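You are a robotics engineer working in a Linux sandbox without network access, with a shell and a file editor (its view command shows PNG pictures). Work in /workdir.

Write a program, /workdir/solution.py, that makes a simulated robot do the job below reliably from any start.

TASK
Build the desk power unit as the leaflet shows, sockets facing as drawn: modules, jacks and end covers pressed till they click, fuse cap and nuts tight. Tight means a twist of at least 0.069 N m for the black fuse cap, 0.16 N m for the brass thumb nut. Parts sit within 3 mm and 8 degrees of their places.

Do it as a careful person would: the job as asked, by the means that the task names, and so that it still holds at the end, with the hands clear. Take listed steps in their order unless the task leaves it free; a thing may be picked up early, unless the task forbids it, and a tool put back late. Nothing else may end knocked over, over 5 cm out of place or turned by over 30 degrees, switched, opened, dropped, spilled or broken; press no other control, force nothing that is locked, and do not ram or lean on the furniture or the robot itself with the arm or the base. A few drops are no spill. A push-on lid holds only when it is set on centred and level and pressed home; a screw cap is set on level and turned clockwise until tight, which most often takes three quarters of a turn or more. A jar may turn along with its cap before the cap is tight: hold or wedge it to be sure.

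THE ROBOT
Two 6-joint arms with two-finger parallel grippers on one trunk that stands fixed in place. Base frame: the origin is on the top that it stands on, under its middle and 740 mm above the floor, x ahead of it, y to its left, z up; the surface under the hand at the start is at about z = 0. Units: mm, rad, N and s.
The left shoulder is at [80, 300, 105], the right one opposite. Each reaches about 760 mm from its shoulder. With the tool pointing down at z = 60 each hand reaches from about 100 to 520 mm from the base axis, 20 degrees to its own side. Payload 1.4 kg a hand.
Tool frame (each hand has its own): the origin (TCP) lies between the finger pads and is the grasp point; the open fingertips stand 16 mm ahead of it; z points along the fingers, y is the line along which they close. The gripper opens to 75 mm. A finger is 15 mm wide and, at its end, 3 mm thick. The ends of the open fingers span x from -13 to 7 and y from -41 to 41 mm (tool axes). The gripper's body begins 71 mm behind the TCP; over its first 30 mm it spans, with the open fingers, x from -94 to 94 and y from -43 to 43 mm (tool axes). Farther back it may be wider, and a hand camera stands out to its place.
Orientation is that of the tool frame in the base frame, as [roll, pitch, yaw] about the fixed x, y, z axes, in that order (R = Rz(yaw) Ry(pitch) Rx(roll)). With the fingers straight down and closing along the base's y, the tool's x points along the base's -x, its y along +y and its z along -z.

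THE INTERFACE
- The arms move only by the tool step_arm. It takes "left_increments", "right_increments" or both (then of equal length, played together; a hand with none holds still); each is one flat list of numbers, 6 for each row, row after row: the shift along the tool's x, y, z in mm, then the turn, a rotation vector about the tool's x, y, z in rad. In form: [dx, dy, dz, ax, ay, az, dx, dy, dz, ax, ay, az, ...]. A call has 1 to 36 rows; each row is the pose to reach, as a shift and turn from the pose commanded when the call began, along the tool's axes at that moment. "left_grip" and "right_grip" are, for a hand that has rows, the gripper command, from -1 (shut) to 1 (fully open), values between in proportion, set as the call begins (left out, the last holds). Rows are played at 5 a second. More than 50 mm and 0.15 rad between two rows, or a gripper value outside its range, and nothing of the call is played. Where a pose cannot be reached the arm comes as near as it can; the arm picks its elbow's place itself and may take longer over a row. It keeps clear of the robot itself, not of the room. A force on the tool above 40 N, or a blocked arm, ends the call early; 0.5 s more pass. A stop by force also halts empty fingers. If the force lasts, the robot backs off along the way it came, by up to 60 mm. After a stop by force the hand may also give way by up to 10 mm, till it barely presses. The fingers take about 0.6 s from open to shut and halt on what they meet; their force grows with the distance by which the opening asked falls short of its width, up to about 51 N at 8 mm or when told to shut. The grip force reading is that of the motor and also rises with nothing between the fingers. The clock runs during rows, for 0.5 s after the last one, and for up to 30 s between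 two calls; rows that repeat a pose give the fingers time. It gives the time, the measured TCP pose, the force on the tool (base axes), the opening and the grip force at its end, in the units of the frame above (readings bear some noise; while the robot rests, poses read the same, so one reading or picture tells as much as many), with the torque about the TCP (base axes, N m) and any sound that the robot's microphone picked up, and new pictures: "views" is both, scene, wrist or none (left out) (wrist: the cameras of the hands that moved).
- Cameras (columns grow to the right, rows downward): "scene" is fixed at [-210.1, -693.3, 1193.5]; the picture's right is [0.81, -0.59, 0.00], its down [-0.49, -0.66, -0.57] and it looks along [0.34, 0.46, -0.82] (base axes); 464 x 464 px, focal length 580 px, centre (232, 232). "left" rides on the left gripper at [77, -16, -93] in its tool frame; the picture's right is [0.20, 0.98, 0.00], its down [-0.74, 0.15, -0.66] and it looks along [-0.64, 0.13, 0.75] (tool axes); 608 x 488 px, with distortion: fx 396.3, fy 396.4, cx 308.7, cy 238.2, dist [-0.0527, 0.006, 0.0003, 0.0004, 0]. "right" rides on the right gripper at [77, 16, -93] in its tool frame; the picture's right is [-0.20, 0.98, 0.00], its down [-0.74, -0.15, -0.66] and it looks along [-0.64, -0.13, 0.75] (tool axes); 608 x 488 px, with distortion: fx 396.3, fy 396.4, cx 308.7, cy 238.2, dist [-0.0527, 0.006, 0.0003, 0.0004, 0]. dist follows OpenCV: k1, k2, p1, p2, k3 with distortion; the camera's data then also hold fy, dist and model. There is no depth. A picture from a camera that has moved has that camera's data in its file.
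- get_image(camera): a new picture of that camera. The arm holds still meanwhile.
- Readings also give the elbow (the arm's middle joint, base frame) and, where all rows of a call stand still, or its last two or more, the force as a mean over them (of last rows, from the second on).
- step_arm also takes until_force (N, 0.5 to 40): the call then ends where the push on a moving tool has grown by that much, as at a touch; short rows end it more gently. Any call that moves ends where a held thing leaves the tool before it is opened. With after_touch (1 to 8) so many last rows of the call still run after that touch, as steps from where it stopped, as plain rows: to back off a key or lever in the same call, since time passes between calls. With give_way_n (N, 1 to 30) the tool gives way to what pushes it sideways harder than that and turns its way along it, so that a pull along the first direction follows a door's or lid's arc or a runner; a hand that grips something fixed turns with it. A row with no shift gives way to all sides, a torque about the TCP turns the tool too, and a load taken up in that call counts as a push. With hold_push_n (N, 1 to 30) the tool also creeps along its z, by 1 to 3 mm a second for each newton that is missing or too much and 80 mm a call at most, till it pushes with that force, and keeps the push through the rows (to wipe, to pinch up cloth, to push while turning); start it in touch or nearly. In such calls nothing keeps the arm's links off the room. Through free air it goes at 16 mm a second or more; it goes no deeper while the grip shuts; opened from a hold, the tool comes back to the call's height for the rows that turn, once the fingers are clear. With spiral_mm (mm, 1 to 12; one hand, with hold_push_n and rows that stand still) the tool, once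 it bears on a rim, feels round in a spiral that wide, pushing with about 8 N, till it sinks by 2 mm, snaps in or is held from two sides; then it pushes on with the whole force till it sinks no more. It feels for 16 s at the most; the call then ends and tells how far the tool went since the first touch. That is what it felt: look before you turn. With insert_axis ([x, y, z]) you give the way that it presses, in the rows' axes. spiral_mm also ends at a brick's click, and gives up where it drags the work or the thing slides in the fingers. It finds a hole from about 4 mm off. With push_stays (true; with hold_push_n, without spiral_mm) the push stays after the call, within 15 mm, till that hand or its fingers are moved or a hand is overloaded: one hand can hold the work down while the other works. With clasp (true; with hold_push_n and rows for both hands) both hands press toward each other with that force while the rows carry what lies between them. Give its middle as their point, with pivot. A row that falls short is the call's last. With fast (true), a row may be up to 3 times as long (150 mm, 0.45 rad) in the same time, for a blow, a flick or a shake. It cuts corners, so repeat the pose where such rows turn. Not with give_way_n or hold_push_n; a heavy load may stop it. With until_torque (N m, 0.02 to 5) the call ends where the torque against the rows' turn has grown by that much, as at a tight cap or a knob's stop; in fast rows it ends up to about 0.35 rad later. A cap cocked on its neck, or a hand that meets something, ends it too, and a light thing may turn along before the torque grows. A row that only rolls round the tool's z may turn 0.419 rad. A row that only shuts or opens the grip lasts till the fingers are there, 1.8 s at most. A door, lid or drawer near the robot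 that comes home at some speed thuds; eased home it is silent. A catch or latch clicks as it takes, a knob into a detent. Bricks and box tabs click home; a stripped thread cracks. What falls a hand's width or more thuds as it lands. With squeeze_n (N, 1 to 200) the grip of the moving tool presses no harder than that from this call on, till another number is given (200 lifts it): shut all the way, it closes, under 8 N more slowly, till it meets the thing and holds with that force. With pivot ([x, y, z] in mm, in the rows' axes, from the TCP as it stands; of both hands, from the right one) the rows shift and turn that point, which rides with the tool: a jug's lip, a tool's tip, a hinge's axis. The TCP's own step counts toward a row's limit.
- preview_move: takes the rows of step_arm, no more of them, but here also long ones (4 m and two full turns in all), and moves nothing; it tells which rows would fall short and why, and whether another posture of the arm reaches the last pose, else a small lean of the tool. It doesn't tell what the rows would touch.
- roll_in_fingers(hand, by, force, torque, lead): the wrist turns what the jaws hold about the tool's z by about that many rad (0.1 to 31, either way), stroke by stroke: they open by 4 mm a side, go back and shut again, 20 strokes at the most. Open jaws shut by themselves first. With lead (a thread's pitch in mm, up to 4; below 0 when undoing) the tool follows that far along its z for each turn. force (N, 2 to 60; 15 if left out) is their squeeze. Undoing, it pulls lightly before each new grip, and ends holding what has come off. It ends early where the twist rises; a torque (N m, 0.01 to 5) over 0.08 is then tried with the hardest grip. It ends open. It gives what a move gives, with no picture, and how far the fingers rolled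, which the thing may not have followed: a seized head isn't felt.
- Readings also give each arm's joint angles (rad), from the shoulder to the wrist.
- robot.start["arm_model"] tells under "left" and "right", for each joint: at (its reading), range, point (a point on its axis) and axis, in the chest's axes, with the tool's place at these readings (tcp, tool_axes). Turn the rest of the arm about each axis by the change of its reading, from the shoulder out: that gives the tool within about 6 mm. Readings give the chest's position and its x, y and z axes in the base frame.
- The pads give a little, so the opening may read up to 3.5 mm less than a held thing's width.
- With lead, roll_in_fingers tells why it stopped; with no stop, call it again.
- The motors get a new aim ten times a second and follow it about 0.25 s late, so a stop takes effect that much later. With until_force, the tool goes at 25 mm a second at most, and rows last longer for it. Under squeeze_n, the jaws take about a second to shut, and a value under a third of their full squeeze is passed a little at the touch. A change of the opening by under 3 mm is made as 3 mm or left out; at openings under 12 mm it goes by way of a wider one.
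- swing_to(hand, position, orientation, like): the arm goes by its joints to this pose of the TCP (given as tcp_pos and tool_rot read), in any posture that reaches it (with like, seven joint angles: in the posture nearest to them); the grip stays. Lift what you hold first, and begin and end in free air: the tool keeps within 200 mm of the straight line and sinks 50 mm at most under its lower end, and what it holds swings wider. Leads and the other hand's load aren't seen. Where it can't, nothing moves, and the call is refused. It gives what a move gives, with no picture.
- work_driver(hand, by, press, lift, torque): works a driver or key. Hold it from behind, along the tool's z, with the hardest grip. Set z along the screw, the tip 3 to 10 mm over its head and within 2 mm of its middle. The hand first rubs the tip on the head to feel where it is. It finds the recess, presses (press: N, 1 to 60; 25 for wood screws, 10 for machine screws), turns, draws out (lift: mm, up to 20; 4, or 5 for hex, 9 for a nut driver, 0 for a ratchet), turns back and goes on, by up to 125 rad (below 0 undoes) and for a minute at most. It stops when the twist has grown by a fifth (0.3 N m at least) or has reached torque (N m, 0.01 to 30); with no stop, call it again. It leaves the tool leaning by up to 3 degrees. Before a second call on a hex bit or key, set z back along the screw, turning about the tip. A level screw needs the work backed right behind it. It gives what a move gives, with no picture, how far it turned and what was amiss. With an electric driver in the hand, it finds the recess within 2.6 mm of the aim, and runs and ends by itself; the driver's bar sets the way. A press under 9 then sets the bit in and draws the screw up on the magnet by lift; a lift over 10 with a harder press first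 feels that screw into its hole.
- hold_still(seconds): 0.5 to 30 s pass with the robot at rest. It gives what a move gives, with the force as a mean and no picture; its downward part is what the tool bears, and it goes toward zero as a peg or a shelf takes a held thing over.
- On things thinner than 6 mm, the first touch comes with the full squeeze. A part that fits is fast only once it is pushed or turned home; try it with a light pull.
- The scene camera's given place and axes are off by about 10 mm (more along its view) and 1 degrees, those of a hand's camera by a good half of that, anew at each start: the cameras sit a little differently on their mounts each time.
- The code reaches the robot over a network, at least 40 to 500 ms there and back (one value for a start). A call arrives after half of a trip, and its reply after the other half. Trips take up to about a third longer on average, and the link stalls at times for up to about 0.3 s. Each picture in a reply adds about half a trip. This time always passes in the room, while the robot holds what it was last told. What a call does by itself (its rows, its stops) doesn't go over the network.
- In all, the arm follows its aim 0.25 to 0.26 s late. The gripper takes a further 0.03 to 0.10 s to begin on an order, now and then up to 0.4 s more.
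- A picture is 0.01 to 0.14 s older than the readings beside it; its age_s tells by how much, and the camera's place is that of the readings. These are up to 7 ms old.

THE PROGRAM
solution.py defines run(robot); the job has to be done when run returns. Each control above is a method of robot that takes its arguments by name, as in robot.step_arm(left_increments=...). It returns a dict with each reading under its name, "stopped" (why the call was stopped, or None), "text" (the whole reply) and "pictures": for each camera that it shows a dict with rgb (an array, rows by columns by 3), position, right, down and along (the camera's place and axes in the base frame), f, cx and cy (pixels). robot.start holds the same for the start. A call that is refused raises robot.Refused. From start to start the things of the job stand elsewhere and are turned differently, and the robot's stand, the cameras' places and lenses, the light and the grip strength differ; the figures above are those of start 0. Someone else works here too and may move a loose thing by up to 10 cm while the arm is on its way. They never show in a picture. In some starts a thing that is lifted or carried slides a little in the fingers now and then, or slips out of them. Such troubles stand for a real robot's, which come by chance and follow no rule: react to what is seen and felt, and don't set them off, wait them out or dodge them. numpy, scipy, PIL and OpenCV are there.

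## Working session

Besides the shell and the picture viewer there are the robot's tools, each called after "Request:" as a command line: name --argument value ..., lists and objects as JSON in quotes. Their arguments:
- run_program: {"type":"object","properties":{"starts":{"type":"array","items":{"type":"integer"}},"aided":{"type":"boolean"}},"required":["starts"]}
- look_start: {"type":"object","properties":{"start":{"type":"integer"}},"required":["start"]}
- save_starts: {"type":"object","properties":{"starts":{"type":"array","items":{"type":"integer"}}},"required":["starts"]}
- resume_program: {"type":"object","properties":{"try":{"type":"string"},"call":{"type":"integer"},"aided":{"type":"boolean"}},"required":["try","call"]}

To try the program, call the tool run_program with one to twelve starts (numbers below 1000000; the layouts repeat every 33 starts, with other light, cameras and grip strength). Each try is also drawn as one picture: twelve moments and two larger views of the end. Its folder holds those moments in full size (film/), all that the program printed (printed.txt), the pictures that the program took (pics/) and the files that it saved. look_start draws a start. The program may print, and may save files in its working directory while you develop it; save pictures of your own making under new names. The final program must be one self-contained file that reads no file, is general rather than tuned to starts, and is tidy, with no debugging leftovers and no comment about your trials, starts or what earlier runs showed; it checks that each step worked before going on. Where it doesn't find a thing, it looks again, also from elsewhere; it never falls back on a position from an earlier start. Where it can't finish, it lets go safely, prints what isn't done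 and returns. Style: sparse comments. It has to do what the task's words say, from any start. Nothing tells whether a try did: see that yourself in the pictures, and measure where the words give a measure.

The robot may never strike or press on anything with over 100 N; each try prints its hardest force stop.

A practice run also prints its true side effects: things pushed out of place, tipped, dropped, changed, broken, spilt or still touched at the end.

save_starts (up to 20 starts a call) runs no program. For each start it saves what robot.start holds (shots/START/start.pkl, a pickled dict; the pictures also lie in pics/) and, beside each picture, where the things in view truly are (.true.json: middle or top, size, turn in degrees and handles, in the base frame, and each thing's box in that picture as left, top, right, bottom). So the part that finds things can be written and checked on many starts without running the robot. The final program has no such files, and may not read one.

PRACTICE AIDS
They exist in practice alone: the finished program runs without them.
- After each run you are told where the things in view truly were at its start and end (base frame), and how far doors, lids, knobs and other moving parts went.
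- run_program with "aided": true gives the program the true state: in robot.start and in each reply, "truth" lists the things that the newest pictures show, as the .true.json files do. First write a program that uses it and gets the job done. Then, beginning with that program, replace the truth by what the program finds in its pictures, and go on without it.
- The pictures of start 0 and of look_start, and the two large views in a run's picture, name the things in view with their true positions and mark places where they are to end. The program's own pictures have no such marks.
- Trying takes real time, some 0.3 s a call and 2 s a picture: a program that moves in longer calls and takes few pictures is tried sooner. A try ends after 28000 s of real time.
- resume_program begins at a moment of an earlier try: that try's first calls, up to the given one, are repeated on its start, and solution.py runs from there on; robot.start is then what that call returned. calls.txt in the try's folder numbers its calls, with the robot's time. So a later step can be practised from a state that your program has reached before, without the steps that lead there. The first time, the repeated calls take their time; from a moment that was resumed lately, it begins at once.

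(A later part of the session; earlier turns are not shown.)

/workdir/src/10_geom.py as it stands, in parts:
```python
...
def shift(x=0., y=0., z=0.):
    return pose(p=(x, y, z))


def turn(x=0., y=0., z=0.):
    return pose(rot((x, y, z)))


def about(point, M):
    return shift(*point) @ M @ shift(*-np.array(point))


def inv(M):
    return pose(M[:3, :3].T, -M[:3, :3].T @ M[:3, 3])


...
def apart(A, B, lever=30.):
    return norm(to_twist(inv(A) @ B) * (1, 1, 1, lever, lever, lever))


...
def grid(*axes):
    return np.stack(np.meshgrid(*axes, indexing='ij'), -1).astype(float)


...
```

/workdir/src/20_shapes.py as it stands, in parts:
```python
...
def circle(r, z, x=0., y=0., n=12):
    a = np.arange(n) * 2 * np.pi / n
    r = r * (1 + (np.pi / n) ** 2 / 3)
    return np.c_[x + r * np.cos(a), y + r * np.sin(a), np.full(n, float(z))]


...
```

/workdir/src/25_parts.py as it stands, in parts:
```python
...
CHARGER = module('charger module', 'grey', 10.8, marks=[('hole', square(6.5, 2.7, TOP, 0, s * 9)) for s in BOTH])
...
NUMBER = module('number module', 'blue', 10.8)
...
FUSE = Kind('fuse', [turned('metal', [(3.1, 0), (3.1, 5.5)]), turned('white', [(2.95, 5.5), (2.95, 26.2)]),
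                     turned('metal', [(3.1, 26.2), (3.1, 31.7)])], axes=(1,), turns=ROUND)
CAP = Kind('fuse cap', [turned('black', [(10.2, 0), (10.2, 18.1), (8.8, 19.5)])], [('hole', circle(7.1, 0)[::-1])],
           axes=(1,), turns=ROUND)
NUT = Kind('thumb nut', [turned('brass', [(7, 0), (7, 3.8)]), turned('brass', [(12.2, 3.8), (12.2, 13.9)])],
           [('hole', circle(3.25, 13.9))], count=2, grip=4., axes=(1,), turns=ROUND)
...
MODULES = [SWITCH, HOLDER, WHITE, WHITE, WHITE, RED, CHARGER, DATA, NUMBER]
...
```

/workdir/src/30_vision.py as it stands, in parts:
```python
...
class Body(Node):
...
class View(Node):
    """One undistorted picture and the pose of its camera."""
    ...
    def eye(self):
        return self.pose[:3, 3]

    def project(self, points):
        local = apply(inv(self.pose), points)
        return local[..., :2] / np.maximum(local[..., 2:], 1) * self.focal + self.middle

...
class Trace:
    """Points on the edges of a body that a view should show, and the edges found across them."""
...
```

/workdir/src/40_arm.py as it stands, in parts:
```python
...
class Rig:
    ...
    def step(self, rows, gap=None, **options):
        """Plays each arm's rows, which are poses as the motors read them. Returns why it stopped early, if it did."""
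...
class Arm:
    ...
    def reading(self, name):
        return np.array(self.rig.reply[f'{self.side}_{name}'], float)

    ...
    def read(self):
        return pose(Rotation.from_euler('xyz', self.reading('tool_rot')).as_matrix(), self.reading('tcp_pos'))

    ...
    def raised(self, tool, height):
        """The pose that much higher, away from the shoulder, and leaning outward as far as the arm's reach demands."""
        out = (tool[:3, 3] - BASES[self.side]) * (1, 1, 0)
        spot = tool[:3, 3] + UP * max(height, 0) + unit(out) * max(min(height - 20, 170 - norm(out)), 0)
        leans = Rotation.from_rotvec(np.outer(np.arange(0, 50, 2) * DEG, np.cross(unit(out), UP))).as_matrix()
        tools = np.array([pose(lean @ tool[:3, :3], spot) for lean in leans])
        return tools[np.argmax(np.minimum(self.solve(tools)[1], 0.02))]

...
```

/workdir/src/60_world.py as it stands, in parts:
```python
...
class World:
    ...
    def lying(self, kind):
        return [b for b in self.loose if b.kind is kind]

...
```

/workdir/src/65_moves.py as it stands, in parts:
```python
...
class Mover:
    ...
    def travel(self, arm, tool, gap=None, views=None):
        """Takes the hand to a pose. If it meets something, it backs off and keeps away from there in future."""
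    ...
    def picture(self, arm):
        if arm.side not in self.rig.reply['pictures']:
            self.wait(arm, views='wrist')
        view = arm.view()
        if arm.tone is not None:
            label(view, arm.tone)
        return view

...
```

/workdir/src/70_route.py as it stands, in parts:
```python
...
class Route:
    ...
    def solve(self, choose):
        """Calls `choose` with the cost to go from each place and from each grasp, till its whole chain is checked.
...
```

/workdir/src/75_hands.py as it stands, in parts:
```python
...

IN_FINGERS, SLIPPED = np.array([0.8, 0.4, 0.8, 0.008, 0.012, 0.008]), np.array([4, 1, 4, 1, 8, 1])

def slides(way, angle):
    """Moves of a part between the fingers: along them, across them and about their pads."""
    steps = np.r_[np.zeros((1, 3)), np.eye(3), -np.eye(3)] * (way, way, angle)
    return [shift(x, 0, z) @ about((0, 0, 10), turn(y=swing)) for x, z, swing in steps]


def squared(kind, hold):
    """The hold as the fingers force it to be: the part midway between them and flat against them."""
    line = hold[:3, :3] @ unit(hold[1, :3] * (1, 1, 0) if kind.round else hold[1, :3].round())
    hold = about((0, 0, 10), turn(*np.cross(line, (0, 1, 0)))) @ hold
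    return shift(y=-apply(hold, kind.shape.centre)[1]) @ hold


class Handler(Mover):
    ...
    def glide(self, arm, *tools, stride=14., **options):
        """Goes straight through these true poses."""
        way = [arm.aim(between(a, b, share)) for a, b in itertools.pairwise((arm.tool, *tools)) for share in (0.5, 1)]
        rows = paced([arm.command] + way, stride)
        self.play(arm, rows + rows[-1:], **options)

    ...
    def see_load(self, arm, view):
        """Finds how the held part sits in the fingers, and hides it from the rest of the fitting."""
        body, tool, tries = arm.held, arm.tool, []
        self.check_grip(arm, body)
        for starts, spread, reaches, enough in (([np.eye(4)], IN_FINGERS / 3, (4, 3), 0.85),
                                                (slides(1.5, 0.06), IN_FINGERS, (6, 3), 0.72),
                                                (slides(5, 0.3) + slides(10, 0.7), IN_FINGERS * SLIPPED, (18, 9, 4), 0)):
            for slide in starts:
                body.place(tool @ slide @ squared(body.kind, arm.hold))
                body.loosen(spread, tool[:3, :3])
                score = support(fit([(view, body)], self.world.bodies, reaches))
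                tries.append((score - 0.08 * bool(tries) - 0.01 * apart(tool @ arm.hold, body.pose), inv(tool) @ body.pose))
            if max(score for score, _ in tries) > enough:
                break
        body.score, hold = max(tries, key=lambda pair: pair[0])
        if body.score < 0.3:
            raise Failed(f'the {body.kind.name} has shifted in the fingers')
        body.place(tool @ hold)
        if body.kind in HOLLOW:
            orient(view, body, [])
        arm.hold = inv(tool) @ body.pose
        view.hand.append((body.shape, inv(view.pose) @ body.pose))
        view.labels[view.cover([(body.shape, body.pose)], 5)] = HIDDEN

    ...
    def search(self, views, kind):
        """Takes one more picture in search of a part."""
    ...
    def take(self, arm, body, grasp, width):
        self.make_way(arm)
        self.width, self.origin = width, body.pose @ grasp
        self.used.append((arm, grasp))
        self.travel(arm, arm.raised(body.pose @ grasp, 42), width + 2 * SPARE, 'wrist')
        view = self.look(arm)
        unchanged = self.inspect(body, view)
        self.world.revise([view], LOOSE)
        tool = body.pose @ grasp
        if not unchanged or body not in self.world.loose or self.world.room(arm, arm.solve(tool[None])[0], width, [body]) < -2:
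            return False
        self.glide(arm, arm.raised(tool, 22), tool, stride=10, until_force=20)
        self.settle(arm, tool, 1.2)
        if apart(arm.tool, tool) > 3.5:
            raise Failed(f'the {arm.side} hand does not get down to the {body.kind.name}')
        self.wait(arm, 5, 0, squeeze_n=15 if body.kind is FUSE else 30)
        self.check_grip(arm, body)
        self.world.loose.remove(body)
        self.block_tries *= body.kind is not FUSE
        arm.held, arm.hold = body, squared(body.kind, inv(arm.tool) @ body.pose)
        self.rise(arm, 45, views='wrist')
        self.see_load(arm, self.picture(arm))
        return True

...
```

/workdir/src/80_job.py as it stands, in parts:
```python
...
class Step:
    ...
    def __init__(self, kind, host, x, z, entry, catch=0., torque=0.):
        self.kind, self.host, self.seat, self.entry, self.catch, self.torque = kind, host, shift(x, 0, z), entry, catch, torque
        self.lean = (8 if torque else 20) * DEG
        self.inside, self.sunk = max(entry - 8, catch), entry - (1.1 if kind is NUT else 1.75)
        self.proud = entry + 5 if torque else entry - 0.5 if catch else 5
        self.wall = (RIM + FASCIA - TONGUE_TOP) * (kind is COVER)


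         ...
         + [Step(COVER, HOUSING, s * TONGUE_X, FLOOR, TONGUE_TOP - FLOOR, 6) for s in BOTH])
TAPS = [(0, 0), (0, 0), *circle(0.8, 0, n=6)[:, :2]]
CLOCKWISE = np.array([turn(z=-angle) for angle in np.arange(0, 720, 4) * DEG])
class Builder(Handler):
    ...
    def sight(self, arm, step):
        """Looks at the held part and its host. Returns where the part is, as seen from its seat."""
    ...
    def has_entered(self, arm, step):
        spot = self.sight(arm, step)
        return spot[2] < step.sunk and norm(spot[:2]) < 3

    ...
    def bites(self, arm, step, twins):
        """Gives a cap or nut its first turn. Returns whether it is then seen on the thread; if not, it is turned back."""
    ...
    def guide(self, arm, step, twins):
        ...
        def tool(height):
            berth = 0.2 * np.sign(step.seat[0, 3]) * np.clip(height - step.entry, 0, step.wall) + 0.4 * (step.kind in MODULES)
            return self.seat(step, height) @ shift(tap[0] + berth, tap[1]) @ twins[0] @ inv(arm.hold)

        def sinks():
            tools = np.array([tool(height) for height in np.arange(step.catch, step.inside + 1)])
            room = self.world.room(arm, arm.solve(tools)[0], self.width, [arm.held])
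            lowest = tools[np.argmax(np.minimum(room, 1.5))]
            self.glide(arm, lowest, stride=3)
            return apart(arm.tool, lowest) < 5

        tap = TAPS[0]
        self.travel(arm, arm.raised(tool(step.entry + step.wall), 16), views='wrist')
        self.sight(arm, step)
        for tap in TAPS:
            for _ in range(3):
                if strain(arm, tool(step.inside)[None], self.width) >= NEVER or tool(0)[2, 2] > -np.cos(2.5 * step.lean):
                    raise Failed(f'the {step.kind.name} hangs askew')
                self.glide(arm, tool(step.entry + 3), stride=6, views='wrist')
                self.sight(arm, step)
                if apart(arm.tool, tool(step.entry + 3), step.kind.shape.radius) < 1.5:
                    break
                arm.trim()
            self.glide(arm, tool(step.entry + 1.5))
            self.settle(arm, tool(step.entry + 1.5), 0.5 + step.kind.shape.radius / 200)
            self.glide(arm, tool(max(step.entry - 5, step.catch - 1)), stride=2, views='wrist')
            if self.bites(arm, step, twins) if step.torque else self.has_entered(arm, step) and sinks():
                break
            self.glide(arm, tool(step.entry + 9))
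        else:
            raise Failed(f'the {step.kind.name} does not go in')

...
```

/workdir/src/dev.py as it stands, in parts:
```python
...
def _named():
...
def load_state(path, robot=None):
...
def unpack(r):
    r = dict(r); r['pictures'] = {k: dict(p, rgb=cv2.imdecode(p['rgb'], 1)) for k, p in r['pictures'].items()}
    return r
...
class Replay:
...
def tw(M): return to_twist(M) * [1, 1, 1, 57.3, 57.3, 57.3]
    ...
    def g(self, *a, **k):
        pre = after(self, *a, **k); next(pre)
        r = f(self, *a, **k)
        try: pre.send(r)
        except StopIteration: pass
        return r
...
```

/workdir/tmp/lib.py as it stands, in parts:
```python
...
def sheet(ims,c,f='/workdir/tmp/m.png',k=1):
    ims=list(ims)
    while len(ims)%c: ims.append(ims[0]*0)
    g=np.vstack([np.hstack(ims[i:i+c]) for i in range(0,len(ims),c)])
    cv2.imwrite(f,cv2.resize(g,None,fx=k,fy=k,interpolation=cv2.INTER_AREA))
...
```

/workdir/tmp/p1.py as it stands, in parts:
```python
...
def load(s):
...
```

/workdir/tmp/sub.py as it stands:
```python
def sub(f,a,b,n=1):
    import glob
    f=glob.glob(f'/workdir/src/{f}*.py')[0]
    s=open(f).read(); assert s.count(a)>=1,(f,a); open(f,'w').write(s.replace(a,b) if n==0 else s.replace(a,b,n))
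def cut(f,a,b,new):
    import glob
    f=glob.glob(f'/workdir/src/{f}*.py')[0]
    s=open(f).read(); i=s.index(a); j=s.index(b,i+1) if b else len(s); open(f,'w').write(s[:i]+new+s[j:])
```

View /workdir/tmp/m.png

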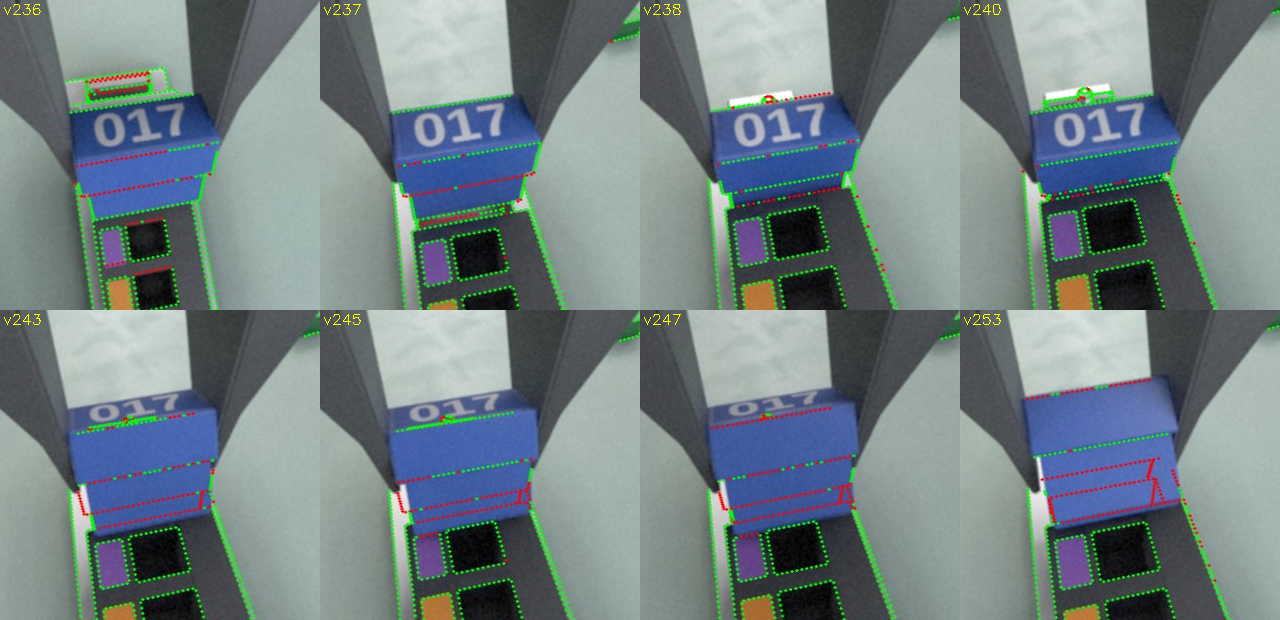

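```bash
cd /workdir && cat > tmp/st2.py <<'E'
import glob,re,sys,numpy as np
from collections import defaultdict
D=defaultdict(list);g=lambda s:[float(x) for x in re.findall(r'-?\d+\.\d*',s)]
for f in sum((sorted(glob.glob(f'runs/{p}/trace.txt')) for p in sys.argv[1:]),[]):
    L=open(f).read().split('\n')
    for i,l in enumerate(L[:-3]):
        if l.startswith('#### STEP'): k=l.split(' ',3)[3];k='jack' if 'jack' in k else k
        if l.startswith(' take'): M=[];w=l.split(' w ')[1].split()[0]
        if ' load gap' in l: M.append(g(l)[2:8])
        if ' sight ' in l and ' glide ' in L[i+1] and ' glide ' in L[i+2] and int(L[i+2].split()[0])-int(L[i+1].split()[0])==2:
            m=np.sum(M,0);D[k,w].append((M[0][0],M[0][2],m[0],m[2],m[4],g(l)[0]))
np.set_printoptions(precision=1,suppress=True,linewidth=150)
print('first x z | total x z rot | sight x')
for k,v in D.items():
    v=np.array(v);print(k,len(v),'med',np.median(v,0),'mad',np.median(abs(v-np.median(v,0)),0)*1.5)
    if 'numb' in k[0]: print(v)
E
python3 tmp/st2.py '025*' '026*'
```

```text
first x z | total x z rot | sight x
('switch module', '45') 9 med [-0.4 -0.1 -0.1 -0.2  1.6 -0.2] mad [0.2 0.3 0.7 0.7 1.  0.7]
('fuse module', '45') 10 med [-0.3 -0.4 -0.1 -0.6 -0.1 -0.3] mad [0.4 0.3 0.4 0.3 0.2 0.4]
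('white socket', '45') 19 med [-0.3 -0.2  0.1 -0.4  0.7  0. ] mad [0.7 0.3 0.7 0.3 1.  0.3]
('white socket', '44') 11 med [ 0.  -0.2  0.2 -0.4  1.2 -0.1] mad [0.4 0.5 0.4 0.5 0.4 0.3]
('red socket', '45') 10 med [ 0.  -0.1  0.1 -0.2  1.2  0.1] mad [0.7 0.5 0.6 0.5 0.5 0.5]
('charger module', '45') 9 med [-0.5 -0.2 -0.5  0.2  1.6  0.1] mad [0.3 0.1 0.5 1.  0.4 0.6]
('data module', '45') 10 med [-0.3 -0.1 -0.1 -0.3  0.1  0.3] mad [0.4 0.4 0.6 0.4 0.1 0.3]
('number module', '45') 9 med [-0.8  0.2 -1.3  0.4 -0.5  0.7] mad [0.6 0.3 0.7 0.9 0.5 2.1]
[[-0.4  0.2 -0.1 -0.4 -0.9 -0.9]
 [-0.8  0.1 -1.8  1.  -0.5  1.8]
 [-1.3  0.6 -1.5  0.4 -0.8 -1.4]
 [-1.4  0.3 -1.3 -0.2 -0.2 -1. ]
 [-1.1  0.4 -1.8  1.1 -0.5  1.8]
 [-0.3  0.3 -0.3  0.1  0.  -0.7]
 [ 0.2  0.1 -0.9  1.1 -1.   2.2]
 [-0.8 -0.1 -2.3  1.5 -0.6  0.7]
 [-1.2 -0.3 -1.1 -0.1  3.1  1.1]]
('jack', '15') 5 med [-0.8 -0.  -0.6 -0.2  0.9  0.1] mad [0.5 0.1 0.9 0.4 0.1 0.3]
('jack', '17') 28 med [-0.2 -0.3  0.1 -0.8  0.4  0.1] mad [0.5 0.3 0.6 0.6 0.3 0.5]
('fuse', '6') 8 med [-0.1 -0.2  0.1 -0.5 -0.2 -0.2] mad [0.4 0.3 0.4 0.8 0.6 0.4]
('fascia frame', '57') 7 med [ 0.  -0.3  0.   0.1 -0.5 -1. ] mad [0.  0.8 0.  0.2 0.8 0.8]
('end cover', '58') 14 med [ 0.1 -0.2  0.  -0.1 -0.8  0. ] mad [0.7 0.3 1.1 0.5 0.8 1. ]
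('number module', '22') 1 med [-0.4 -0.1 -0.5 -0.  -0.   0.8] mad [0. 0. 0. 0. 0. 0.]
[[-0.4 -0.1 -0.5 -0.  -0.   0.8]]
('charger module', '22') 1 med [-0.6  0.1 -0.3 -0.2  1.2 -0.6] mad [0. 0. 0. 0. 0. 0.]
('switch module', '22') 1 med [ 0.7 -0.3  2.  -1.6  1.2  0.6] mad [0. 0. 0. 0. 0. 0.]
```

```bash
cd /workdir && cat tmp/cap.py | cut -c1-250; cat tmp/ba.py | cut -c1-250
```

```text
import os; os.environ['QUIET']='1'
exec(open('tmp/lib.py').read())
import io
OUT=[];f0=Handler.see_load
def hook(self,arm,view):
    OUT.append(dict(run=run,n=self.rig.robot.n,side=arm.side,kind=arm.held.kind,hold=arm.hold,tool=arm.tool,first=sys._getframe(1).f_code.co_name=='take',width=self.width,vpose=view.pose,hand=list(view.hand),scene=[(x.kind,x.pose) for x in self.world
    try: f0(self,arm,view)
    finally: OUT[-1].update(after=arm.hold,score=arm.held.score)
Handler.see_load=hook
for spec in sys.argv[2:]:
    run,steps=spec.split(':');cks=sorted(int(f.split('_')[-1][:-4]) for f in glob.glob(f'runs/{run}/ck_*'));R=Replay('runs/'+run)
    for i in eval('['+steps+']'):
        b=load_state(f'runs/{run}/ck_{cks[i]}.pkl',R);R.n=cks[i];R.last=cks[i+1] if i+1<len(cks) else cks[i]+40;b.rig.robot=R
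        try:
            with contextlib.redirect_stdout(io.StringIO()): b.install(STEPS[i])
        except Replay.End: pass
        print(run,i,R.n,R.last,flush=True)
        if R.n!=R.last: print('  diverged')
save_state(OUT,f'tmp/loads_{sys.argv[1]}.pkl')
import os,re; os.environ['QUIET']='1'
exec(open('tmp/lib.py').read())
D=dict(wide=21.9,narrow=10.65,long=44.6,hy=22.5,zt=45.85,head=28.2,e_y=11.2,e_r=3.7,p_x=9.55,p_y=-7.95,p_r=2.65,rk_x=5.9,rk_y=13,rk_h=49.2,nk_r=6.9,nk_i=3.6,nk_h=52,
 usb_x=6.5,usb_y=2.7,usb_at=9.1,pitch=21.1,port_y=0,port_hx=7.75,port_hy=8.8,lab_y=15.6,lab_hx=7.6,lab_hy=4.6,j_x=7.3,j_y=8.35,j_t=57.95,jp_x=6.1,jp_y=4.5,
 fr_x=213,fr_y=29,fr_t=44.4,fr_ix=180.6,fr_iy=23.4,b_x=230.2,b_y=28.9,plate=2.9,rim=27.7,w_x=213,w_iy=21,w_ix=178.5,div=1.5,floor=6,stud=197.8,st_r=2.8,st_h=53.2,t_x=221.3,t_hx=3.6,t_hy=17.3,t_h=24.1,t_c=1.6,t_cz=2.3,mark=0.)
if os.path.exists('tmp/ba_D.pkl'): D.update(pickle.load(open('tmp/ba_D.pkl','rb')))
D.update(eval('dict(%s)'%','.join(sys.argv[2:])))
XS=(WALLS[:-1]+WALLS[1:])/2
def shapes(D):
    d=type('d',(),D)
    def mod(c,hx,solids=(),marks=(),foot=None): return Shape([box(foot or c,hx-1.33,20.3,6,d.head),box(c,hx,d.hy,d.head,d.zt),*solids],marks)
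    z=d.zt
    pins=[('hole',circle(d.e_r,z,0,d.e_y))]+[('hole',circle(d.p_r,z,s*d.p_x,d.p_y)) for s in BOTH]
    W=mod('white',d.wide,marks=pins,foot='grey');px=d.pitch*(np.arange(4)-1.5)
    H=Shape([box('metal',d.b_x,d.b_y,0,d.plate),box('metal',d.w_ix,d.w_iy,d.plate,d.floor)]+[box('metal',d.div,d.w_iy,d.floor,d.rim,x) for x in WALLS[1:-1]]+[q for s in BOTH for q in(
      box('metal',d.w_x,(d.b_y-d.w_iy)/2,d.plate,d.rim,0,s*(d.b_y+d.w_iy)/2),box('metal',(d.w_x-d.w_ix)/2,d.w_iy,d.plate,d.rim,s*(d.w_x+d.w_ix)/2),turned('metal',[(d.st_r,d.rim),(d.st_r,d.st_h-1.5),(1.6,d.st_h)],s*d.stud),
      ('metal',[square(d.t_hx-c,d.t_hy-c,zz,s*d.t_x) for c,zz in((0,d.plate),(0,d.t_h-d.t_cz),(d.t_c,d.t_h))]))])
    S=[H,mod('black',d.narrow,[box('red',d.rk_x,d.rk_y,z,d.rk_h)]),mod('yellow',d.narrow,[turned('black',[(d.nk_r,z),(d.nk_r,d.nk_h)])],[('hole',circle(d.nk_i,d.nk_h))]),W,W,W,mod('red',d.wide,marks=pins),
      mod('grey',d.narrow,marks=[('hole',square(d.usb_x,d.usb_y,z,0,s*d.usb_at)) for s in BOTH]),
      mod('black',d.long,marks=[m for c,x in zip(PORTS,px) for m in(('hole',square(d.port_hx,d.port_hy,z,x,d.port_y)),(c,square(d.lab_hx,d.lab_hy,z,x,d.lab_y)))]),mod('blue',d.narrow)]
    S+=[Shape([box(c,d.j_x,d.j_y,27,d.j_t,x,d.port_y)],[('hole',square(d.jp_x,d.jp_y,d.j_t,x,d.port_y))]) for c,x in zip(PORTS,px)]
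    return S+[Shape([q for s in BOTH for q in(box('slate',(d.fr_x-d.fr_ix)/2,d.fr_y,d.rim,d.fr_t,s*(d.fr_x+d.fr_ix)/2),box('slate',d.fr_ix,(d.fr_y-d.fr_iy)/2,d.rim,d.fr_t,0,s*(d.fr_y+d.fr_iy)/2))],[('hole',circle(3.7,d.fr_t,s*d.stud)) for s in BOTH])
X=[0,*XS,*[XS[7]]*4,0]
FREE=[None]+[(.35,.35,0,0,0,.008)]*9+[(.35,.35,0,0,0,.03)]*4+[(.4,.4,0,0,0,.001)]
def collect():
    out=[]
    for run,first,every in('016_start11',None,4),('018_start11','016_start11/ck_297',2),('021_start11','018_start11/ck_381',3),('023_start11','018_start11/ck_611',2),('016_start0',None,4),('016_start5',None,5),('016_start17',None,5):
        ck=first;k=0
        for l in open(f'runs/{run}/trace.txt'):
            if l.startswith('== check'): ck=f'{run}/ck_{l.split()[2]}'
            m=re.match(r' +(\d+) (sight|HEIGHT)',l)
            if m:
                k+=1;n=int(m[1])
                if k%every or (run=='016_start17' and n>212) or (run[:3]=='021' and n>660): continue
                b=load_state(f'runs/{ck}.pkl');b.rig.robot=R.setdefault(run,None) or R.__setitem__(run,Replay('runs/'+run)) or R[run];b.rig.reply=unpack(R[run].L[n][3])
                a=[a for a in b.rig.arms if a.side in b.rig.reply['pictures']][0];a.slack=np.zeros(6);w=b.world;i=len(w.built)-1;st=STEPS[i]
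                if st.kind is FRAME: continue
                v=b.picture(a);sh=st.kind.shape
                hide=[(Shape([box('finger',sh.high[0]+3,sh.high[1]+3,st.entry*(not st.torque),sh.high[2]+3+(st.entry+20)*(m[2]=='sight')+8)]),b.seat(st))]
                hide+=[(Shape([box('finger',x.shape.high[0]+1,x.shape.high[1]+1,0,x.shape.high[2]+2)]),x.pose) for x in w.built if x.kind in(FUSE,CAP,NUT)]
                v.hand+=[(s,inv(v.pose)@p) for s,p in hide]
                w.locate(v)
                if w.unit_fit<.7: continue
                v.place(inv(w.built[0].pose)@v.pose);v.arm=None;v.labels=None;v.rgb=np.float32(v.rgb);v.tag=(run,n,i,a.side)
                out.append((v,list(range(min(i,13)+1))+[14]*(i>15)))
        R.clear()
    return out
R={}
if not os.path.exists('tmp/ba_V.pkl'): save_state.__globals__['V']=V=collect();pickle.dump([({k:(np.uint8(x) if k=='rgb' else [(s.solids,p) for s,p in x] if k=='hand' and 0 else x) for k,x in v.__dict__.items()},i) for v,i in V],open('tmp/ba_V.pkl','
V=[]
for dd,i in pickle.load(open('tmp/ba_V.pkl','rb')):
    v=View.__new__(View);v.__dict__.update(dd);v.rgb=np.float32(v.rgb);V.append((v,i))
print(len(V))
names=[k for k in D if k not in('mark','long','fr_iy','fr_x','fr_y')]
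for it in range(int(sys.argv[1])):
    S=shapes(D);dS=[shapes({**D,k:D[k]+.01}) for k in names]
    dA=[np.array([(t[j].a-S[j].a)*100 for t in dS]) for j in range(15)];dB=[np.array([(t[j].b-S[j].b)*100 for t in dS]) for j in range(15)]
    P=len(names);Hh=np.eye(P)*1.;gg=np.zeros(P);sup=[]
    for v,ids in V:
        B=[]
        for j in ids:
            b=Body(HOUSING,shift(X[j]));b.shape=S[j];b.j=j;B.append(b)
            if FREE[j]: b.loosen(FREE[j])
        v.place(v.home);v.free(np.diag([4,4,4,.02,.02,.02]))
        T=fit([(v,b) for b in in_sight(v,B,330)],B,(10,5,3));sup.append(support(T))
        us=list(dict.fromkeys(u for n in [v]+B for u,_ in n.terms));ends=np.cumsum([len(u.value) for u in us]);sl={u:P+np.arange(e-len(u.value),e) for u,e in zip(us,ends)}
        N=P+ends[-1];H=np.diag(np.r_[np.zeros(P),np.ones(N-P)]);g=np.r_[np.zeros(P),np.concatenate([u.value for u in us])]
        for t in T:
            blur=1.3 if it<int(sys.argv[1])-2 else .9
            miss,trust=t.match(blur);M=inv(v.pose)@t.body.pose;local=apply(M,t.points);flat=t.across*v.focal/local[:,2:];push=np.c_[flat,-(flat*local[:,:2]).sum(1)/local[:,2]]
            J6=np.c_[push,np.cross(local,push)];J=np.zeros((len(miss),N));j=t.body.j
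            J[:,:P]=np.einsum('pnk,nk->np',dA[j][:,t.edge]*(1-t.share[:,None])+dB[j][:,t.edge]*t.share[:,None],push@M[:3,:3])
            for u,pl in v.terms: J[:,sl[u]]=-J6@pl
            for u,pl in t.body.terms: J[:,sl[u]]=J6@adjoint(M)@pl
            Wt=J.T*(trust*t.weight/.7**2);H+=Wt@J;g+=Wt@miss
        K=np.linalg.solve(H[P:,P:],np.c_[H[P:,:P],g[P:]]);Hh+=H[:P,:P]-H[:P,P:]@K[:,:-1];gg+=g[:P]-H[:P,P:]@K[:,-1]
    step=-np.linalg.solve(Hh,gg)*1.5
    for k,s in zip(names,step): D[k]+=s
    print(it,'sup',np.mean(sup).round(3),'late',np.mean([s for s,(v,i) in zip(sup,V) if 14 in i]).round(3),'step',np.abs(step).max().round(2),flush=True)
    pickle.dump(D,open('tmp/ba_D.pkl','wb'))
sd=np.sqrt(np.diag(np.linalg.inv(Hh)))
print(', '.join(f'{k}={D[k]:.2f}'+(f'(±{s:.1f})' if s>.1 else '') for k,s in zip(names,sd)))
ims=[];S=shapes(D)
for v,ids in V:
    for s in BOTH:
        p=np.array([s*220,0,18.]);px=v.project(p)
        if norm(v.eye-p)<190 and s*v.eye[0]>(205 if 14 in ids else 170) and v.shows(px,70):
            B=[]
            for j in ids: b=Body(HOUSING,shift(X[j]));b.shape=S[j];B.append(b);FREE[j] and b.loosen(FREE[j])
            v.place(v.home);v.free(np.diag([4,4,4,.02,.02,.02]));T=fit([(v,b) for b in in_sight(v,B,330)],B,(10,5,3))
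            im=draw(v,T,3)[::-1,::-1];x,y=np.int32(px*3);ims.append(im[y-205:y+205,x-205:x+205][::-1,::-1]);print(v.tag,v.eye.round(),end='; ')
sheet(ims[::len(ims)//9+1][:9],3)
```

```bash
cd /workdir && cat > tmp/z1.py <<'E'
import os; os.environ['QUIET']='1'
exec(open('tmp/lib.py').read())
import gzip,types
d=_named()
class U(pickle.Unpickler):
    def persistent_load(self,n): return d[n]
L=sum((U(gzip.open(f'tmp/loads_{x}.pkl')).load() for x in 'ab'),[]);ims=[]
for e0,e in zip(L,L[1:]):
    if e0['first'] and (e['kind'] is NUMBER or e['kind'] is CHARGER) and e['hold'][2,2]<-.9 and len(ims)<4:
        v=View(dict(e['pic'],rgb=cv2.imdecode(e['pic']['rgb'],1)),e['vpose']);v.hand=list(e['hand'])
        b=Body(e['kind'],e['tool']@e['after']);t=Trace(v,b,[]);t.search(3);c=np.int32(v.project(b.centre));k=3.4
        im=(255*np.clip(v.rgb[:,:,::-1]/200,0,1)**.7).astype(np.uint8)[c[1]-80:c[1]+80,c[0]-95:c[0]+95];im=cv2.resize(im,None,fx=k,fy=k,interpolation=cv2.INTER_CUBIC)
        for p in t.pixels: cv2.circle(im,tuple(np.int32((p-c+(95.5,80.5))*k)),1,(0,255,255),-1)
        ims.append(im[::-1,::-1].copy());print(e['run'],e['n'],e['score'])
sheet(ims,2)
E
python3 tmp/z1.py
```

```text
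025_start108 190 0.8422496631159286
025_start108 239 0.8882418319990435
025_start104 153 0.8523144881972471
025_start104 199 0.8340168459616037
```

View /workdir/tmp/m.png

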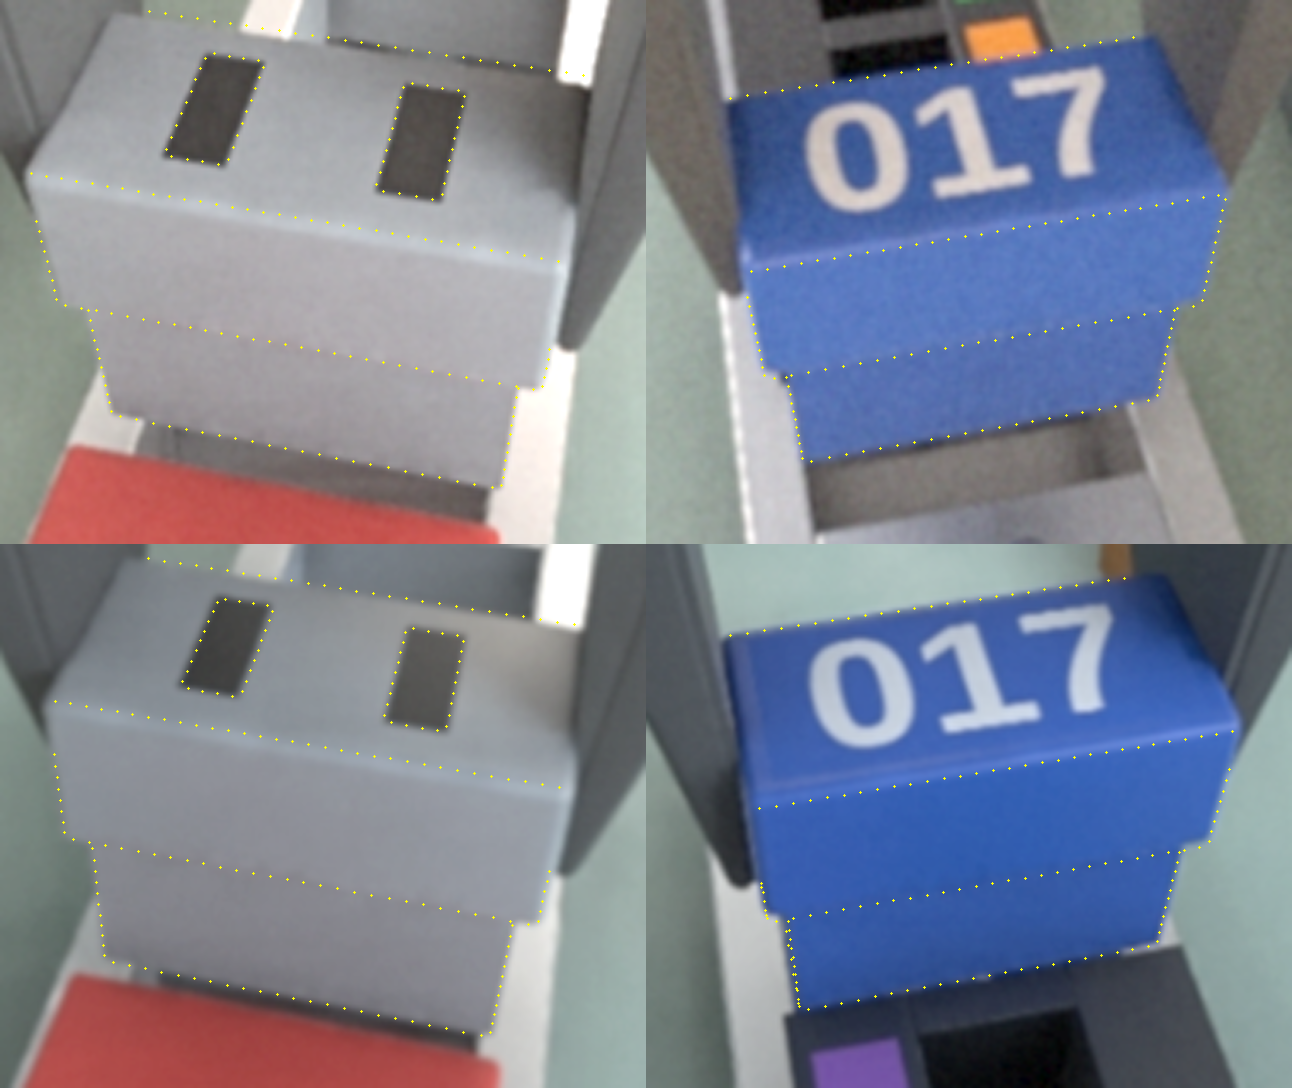

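```bash
cd /workdir/tmp && python3 - <<'E'
from sub import *
cut('75',"IN_FINGERS, SLIPPED =","def squared",'''def slides(moves):
    """Moves of a part between the fingers: across them, along them and about their pads."""
    return [shift(x, 0, z) @ about((0, 0, 10), turn(y=swing)) for x, z, swing in np.reshape(moves, (-1, 3))]


# A held part has stayed, crept or slipped: where to begin its fit, its spread, the reaches and the score that will do.
SLIPS = [([np.eye(4)], (0.14, 0.4, 0.1, 0.004, 0.004, 0.004), (4, 3), 0.85),
         (slides(np.r_[np.eye(4, 3), -np.eye(3)] * (1.5, 1.5, 0.06)), (0.4, 0.4, 0.6, 0.008, 0.012, 0.008), (6, 3), 0.72),
         (slides(grid((-4, 4), (-6, 0, 6, 12), np.arange(-5, 6) * 0.2)), (3, 0.4, 3, 0.008, 0.1, 0.008), (14, 7, 3), 0)]


''')
cut('75',"        for starts, spread, reaches, enough in","            for slide in starts","        for starts, spread, reaches, enough in SLIPS:\n")
sub('75',"""                tries.append((score - 0.08 * bool(tries) - 0.01 * apart(tool @ arm.hold, body.pose), inv(tool) @ body.pose))
""","""                doubt = bool(tries) * np.interp(apart(tool @ arm.hold, body.pose), (0, 4, 30), (0.07, 0.11, 0.15))
                tries.append((score - doubt, inv(tool) @ body.pose))
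""")
sub('75',"squeeze_n=15 if body.kind is FUSE else 30)","squeeze_n=15 if body.kind is FUSE else 45 if body.kind in MODULES else 30)")
sub('80',"TAPS = [(0, 0), (0, 0), *circle(0.8, 0, n=6)[:, :2]]","TAPS = np.array([(0, 0), (1, 0), (-1, 0), (0, 0), (0.5, 1), (0.5, -1), (-0.5, 1), (-0.5, -1)])")
sub('80',"        self.inside, self.sunk = max(entry - 8, catch), entry - (1.1 if kind is NUT else 1.75)\n","        self.inside, self.sunk = max(entry - 8, catch), entry - {NUT: 1.1, CAP: 1.75}.get(kind, 3.5)\n")
cut('80',"        def sinks():","        self.travel(arm, arm.raised(tool(",'''        def sinks(height):
            self.glide(arm, tool(height), stride=2)
            return (arm.tool - tool(height))[2, 3] < 2 or arm.reading('wrist_force')[2] < 10 + 1.5 * attempt

        def lowest():
            heights = np.arange(step.catch, step.inside + 1)
            room = self.world.room(arm, arm.solve(np.array([tool(h) for h in heights]))[0], self.width, [arm.held])
            return heights[np.argmax(np.minimum(room, 1.5))]

        def enters():
            if step.torque:
                sinks(step.catch - 1)
                return self.bites(arm, step, twins)
            return sinks(step.entry - 4.5) and sinks(step.inside) and self.has_entered(arm, step) and sinks(lowest())

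        tap = TAPS[0]
''')
sub('80',"        for tap in TAPS:\n","        for attempt, tap in enumerate(TAPS * (0.7 if step.kind.round else 1.3)):\n")
cut('80',"            self.glide(arm, tool(max(step.entry - 5","                break\n            self.glide(arm, tool(step.entry + 9))","            if enters():\n")
sub('80',"            self.glide(arm, tool(step.entry + 9))\n","            self.glide(arm, tool(step.entry + 9), views='wrist')\n            self.sight(arm, step)\n")
E
cd ..; sed -n '/def guide/,/def height/p' src/80_job.py; cat > tmp/pv.py <<'E'
import os; os.environ['QUIET']='1'
exec(open('tmp/lib.py').read())
b=load_state('tmp/ck/ck_232.pkl');R=Replay('runs/028_start216');arm=b.rig.arms[1];w=b.world;n=w.lying(NUMBER)[0];w.loose.remove(n);b.width=44.7
b.rig.robot=R;b.rig.reply=unpack(R.L[235][3]);arm.held=n;arm.hold=squared(NUMBER,inv(arm.tool)@n.pose);h0=arm.hold
for c in 236,237,238,240,243,244,247,253,255,259:
    b.rig.reply=unpack(R.L[c][3]);t=time.time();b.see_load(arm,b.picture(arm));print(c,round(n.score,2),tw(inv(h0)@arm.hold).round(1),round(time.time()-t,1))
E
python3 tmp/pv.py
```

```text
    def guide(self, arm, step, twins):
        """Lines the held part up and lowers it, from slightly different places till it is seen to enter."""
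        def tool(height):
            berth = 0.2 * np.sign(step.seat[0, 3]) * np.clip(height - step.entry, 0, step.wall) + 0.4 * (step.kind in MODULES)
            return self.seat(step, height) @ shift(tap[0] + berth, tap[1]) @ twins[0] @ inv(arm.hold)

        def sinks(height):
            self.glide(arm, tool(height), stride=2)
            return (arm.tool - tool(height))[2, 3] < 2 or arm.reading('wrist_force')[2] < 10 + 1.5 * attempt

        def lowest():
            heights = np.arange(step.catch, step.inside + 1)
            room = self.world.room(arm, arm.solve(np.array([tool(h) for h in heights]))[0], self.width, [arm.held])
            return heights[np.argmax(np.minimum(room, 1.5))]

        def enters():
            if step.torque:
                sinks(step.catch - 1)
                return self.bites(arm, step, twins)
            return sinks(step.entry - 4.5) and sinks(step.inside) and self.has_entered(arm, step) and sinks(lowest())

        tap = TAPS[0]
        self.travel(arm, arm.raised(tool(step.entry + step.wall), 16), views='wrist')
        self.sight(arm, step)
        for attempt, tap in enumerate(TAPS * (0.7 if step.kind.round else 1.3)):
            for _ in range(3):
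                if strain(arm, tool(step.inside)[None], self.width) >= NEVER or tool(0)[2, 2] > -np.cos(2.5 * step.lean):
                    raise Failed(f'the {step.kind.name} hangs askew')
                self.glide(arm, tool(step.entry + 3), stride=6, views='wrist')
                self.sight(arm, step)
                if apart(arm.tool, tool(step.entry + 3), step.kind.shape.radius) < 1.5:
                    break
                arm.trim()
            self.glide(arm, tool(step.entry + 1.5))
            self.settle(arm, tool(step.entry + 1.5), 0.5 + step.kind.shape.radius / 200)
            if enters():
                break
            self.glide(arm, tool(step.entry + 9), views='wrist')
            self.sight(arm, step)
        else:
            raise Failed(f'the {step.kind.name} does not go in')

    def height(self, arm, step):
236 0.77 [-0.9 -0.3 -0.2  0.1  0.6 -0.1] 0.2
237 0.84 [-0.9 -0.3 -0.3  0.3  0.1 -0.1] 0.2
238 0.8 [-0.8 -0.3 -0.4  0.2  0.  -0.1] 0.2
240 0.87 [-0.7 -0.3 -0.4  0.2 -0.1 -0.2] 0.1
243 0.79 [-11.9  -0.7  10.   -0.3  26.3   0.7] 2.2
244 0.92 [-11.9  -0.7  10.   -0.3  26.2   0.4] 0.1
247 0.78 [-13.5  -0.8  12.4  -0.3  29.5   0.6] 0.2
253 0.8 [-19.8  -0.8  22.8  -0.4  54.8   0.6] 2.4
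255 0.93 [-19.8  -0.7  22.8  -0.2  54.8   0.2] 0.1
259 0.82 [-19.4  -0.8  24.5  -0.6  55.1   0.2] 0.2
```

```bash
cd /workdir && grep -h "step 19" runs/026*/trace.txt; ./mk x7 && tar czf bak/src_029.tgz src tmp/*.py
```

```text
== checkpoint 790 step 19 t=2155.9 cpu=176 mem=166
== checkpoint 772 step 19 t=2136.0 cpu=173 mem=166
== checkpoint 654 step 19 t=1804.0 cpu=161 mem=165
== checkpoint 685 step 19 t=1945.5 cpu=180 mem=168
```

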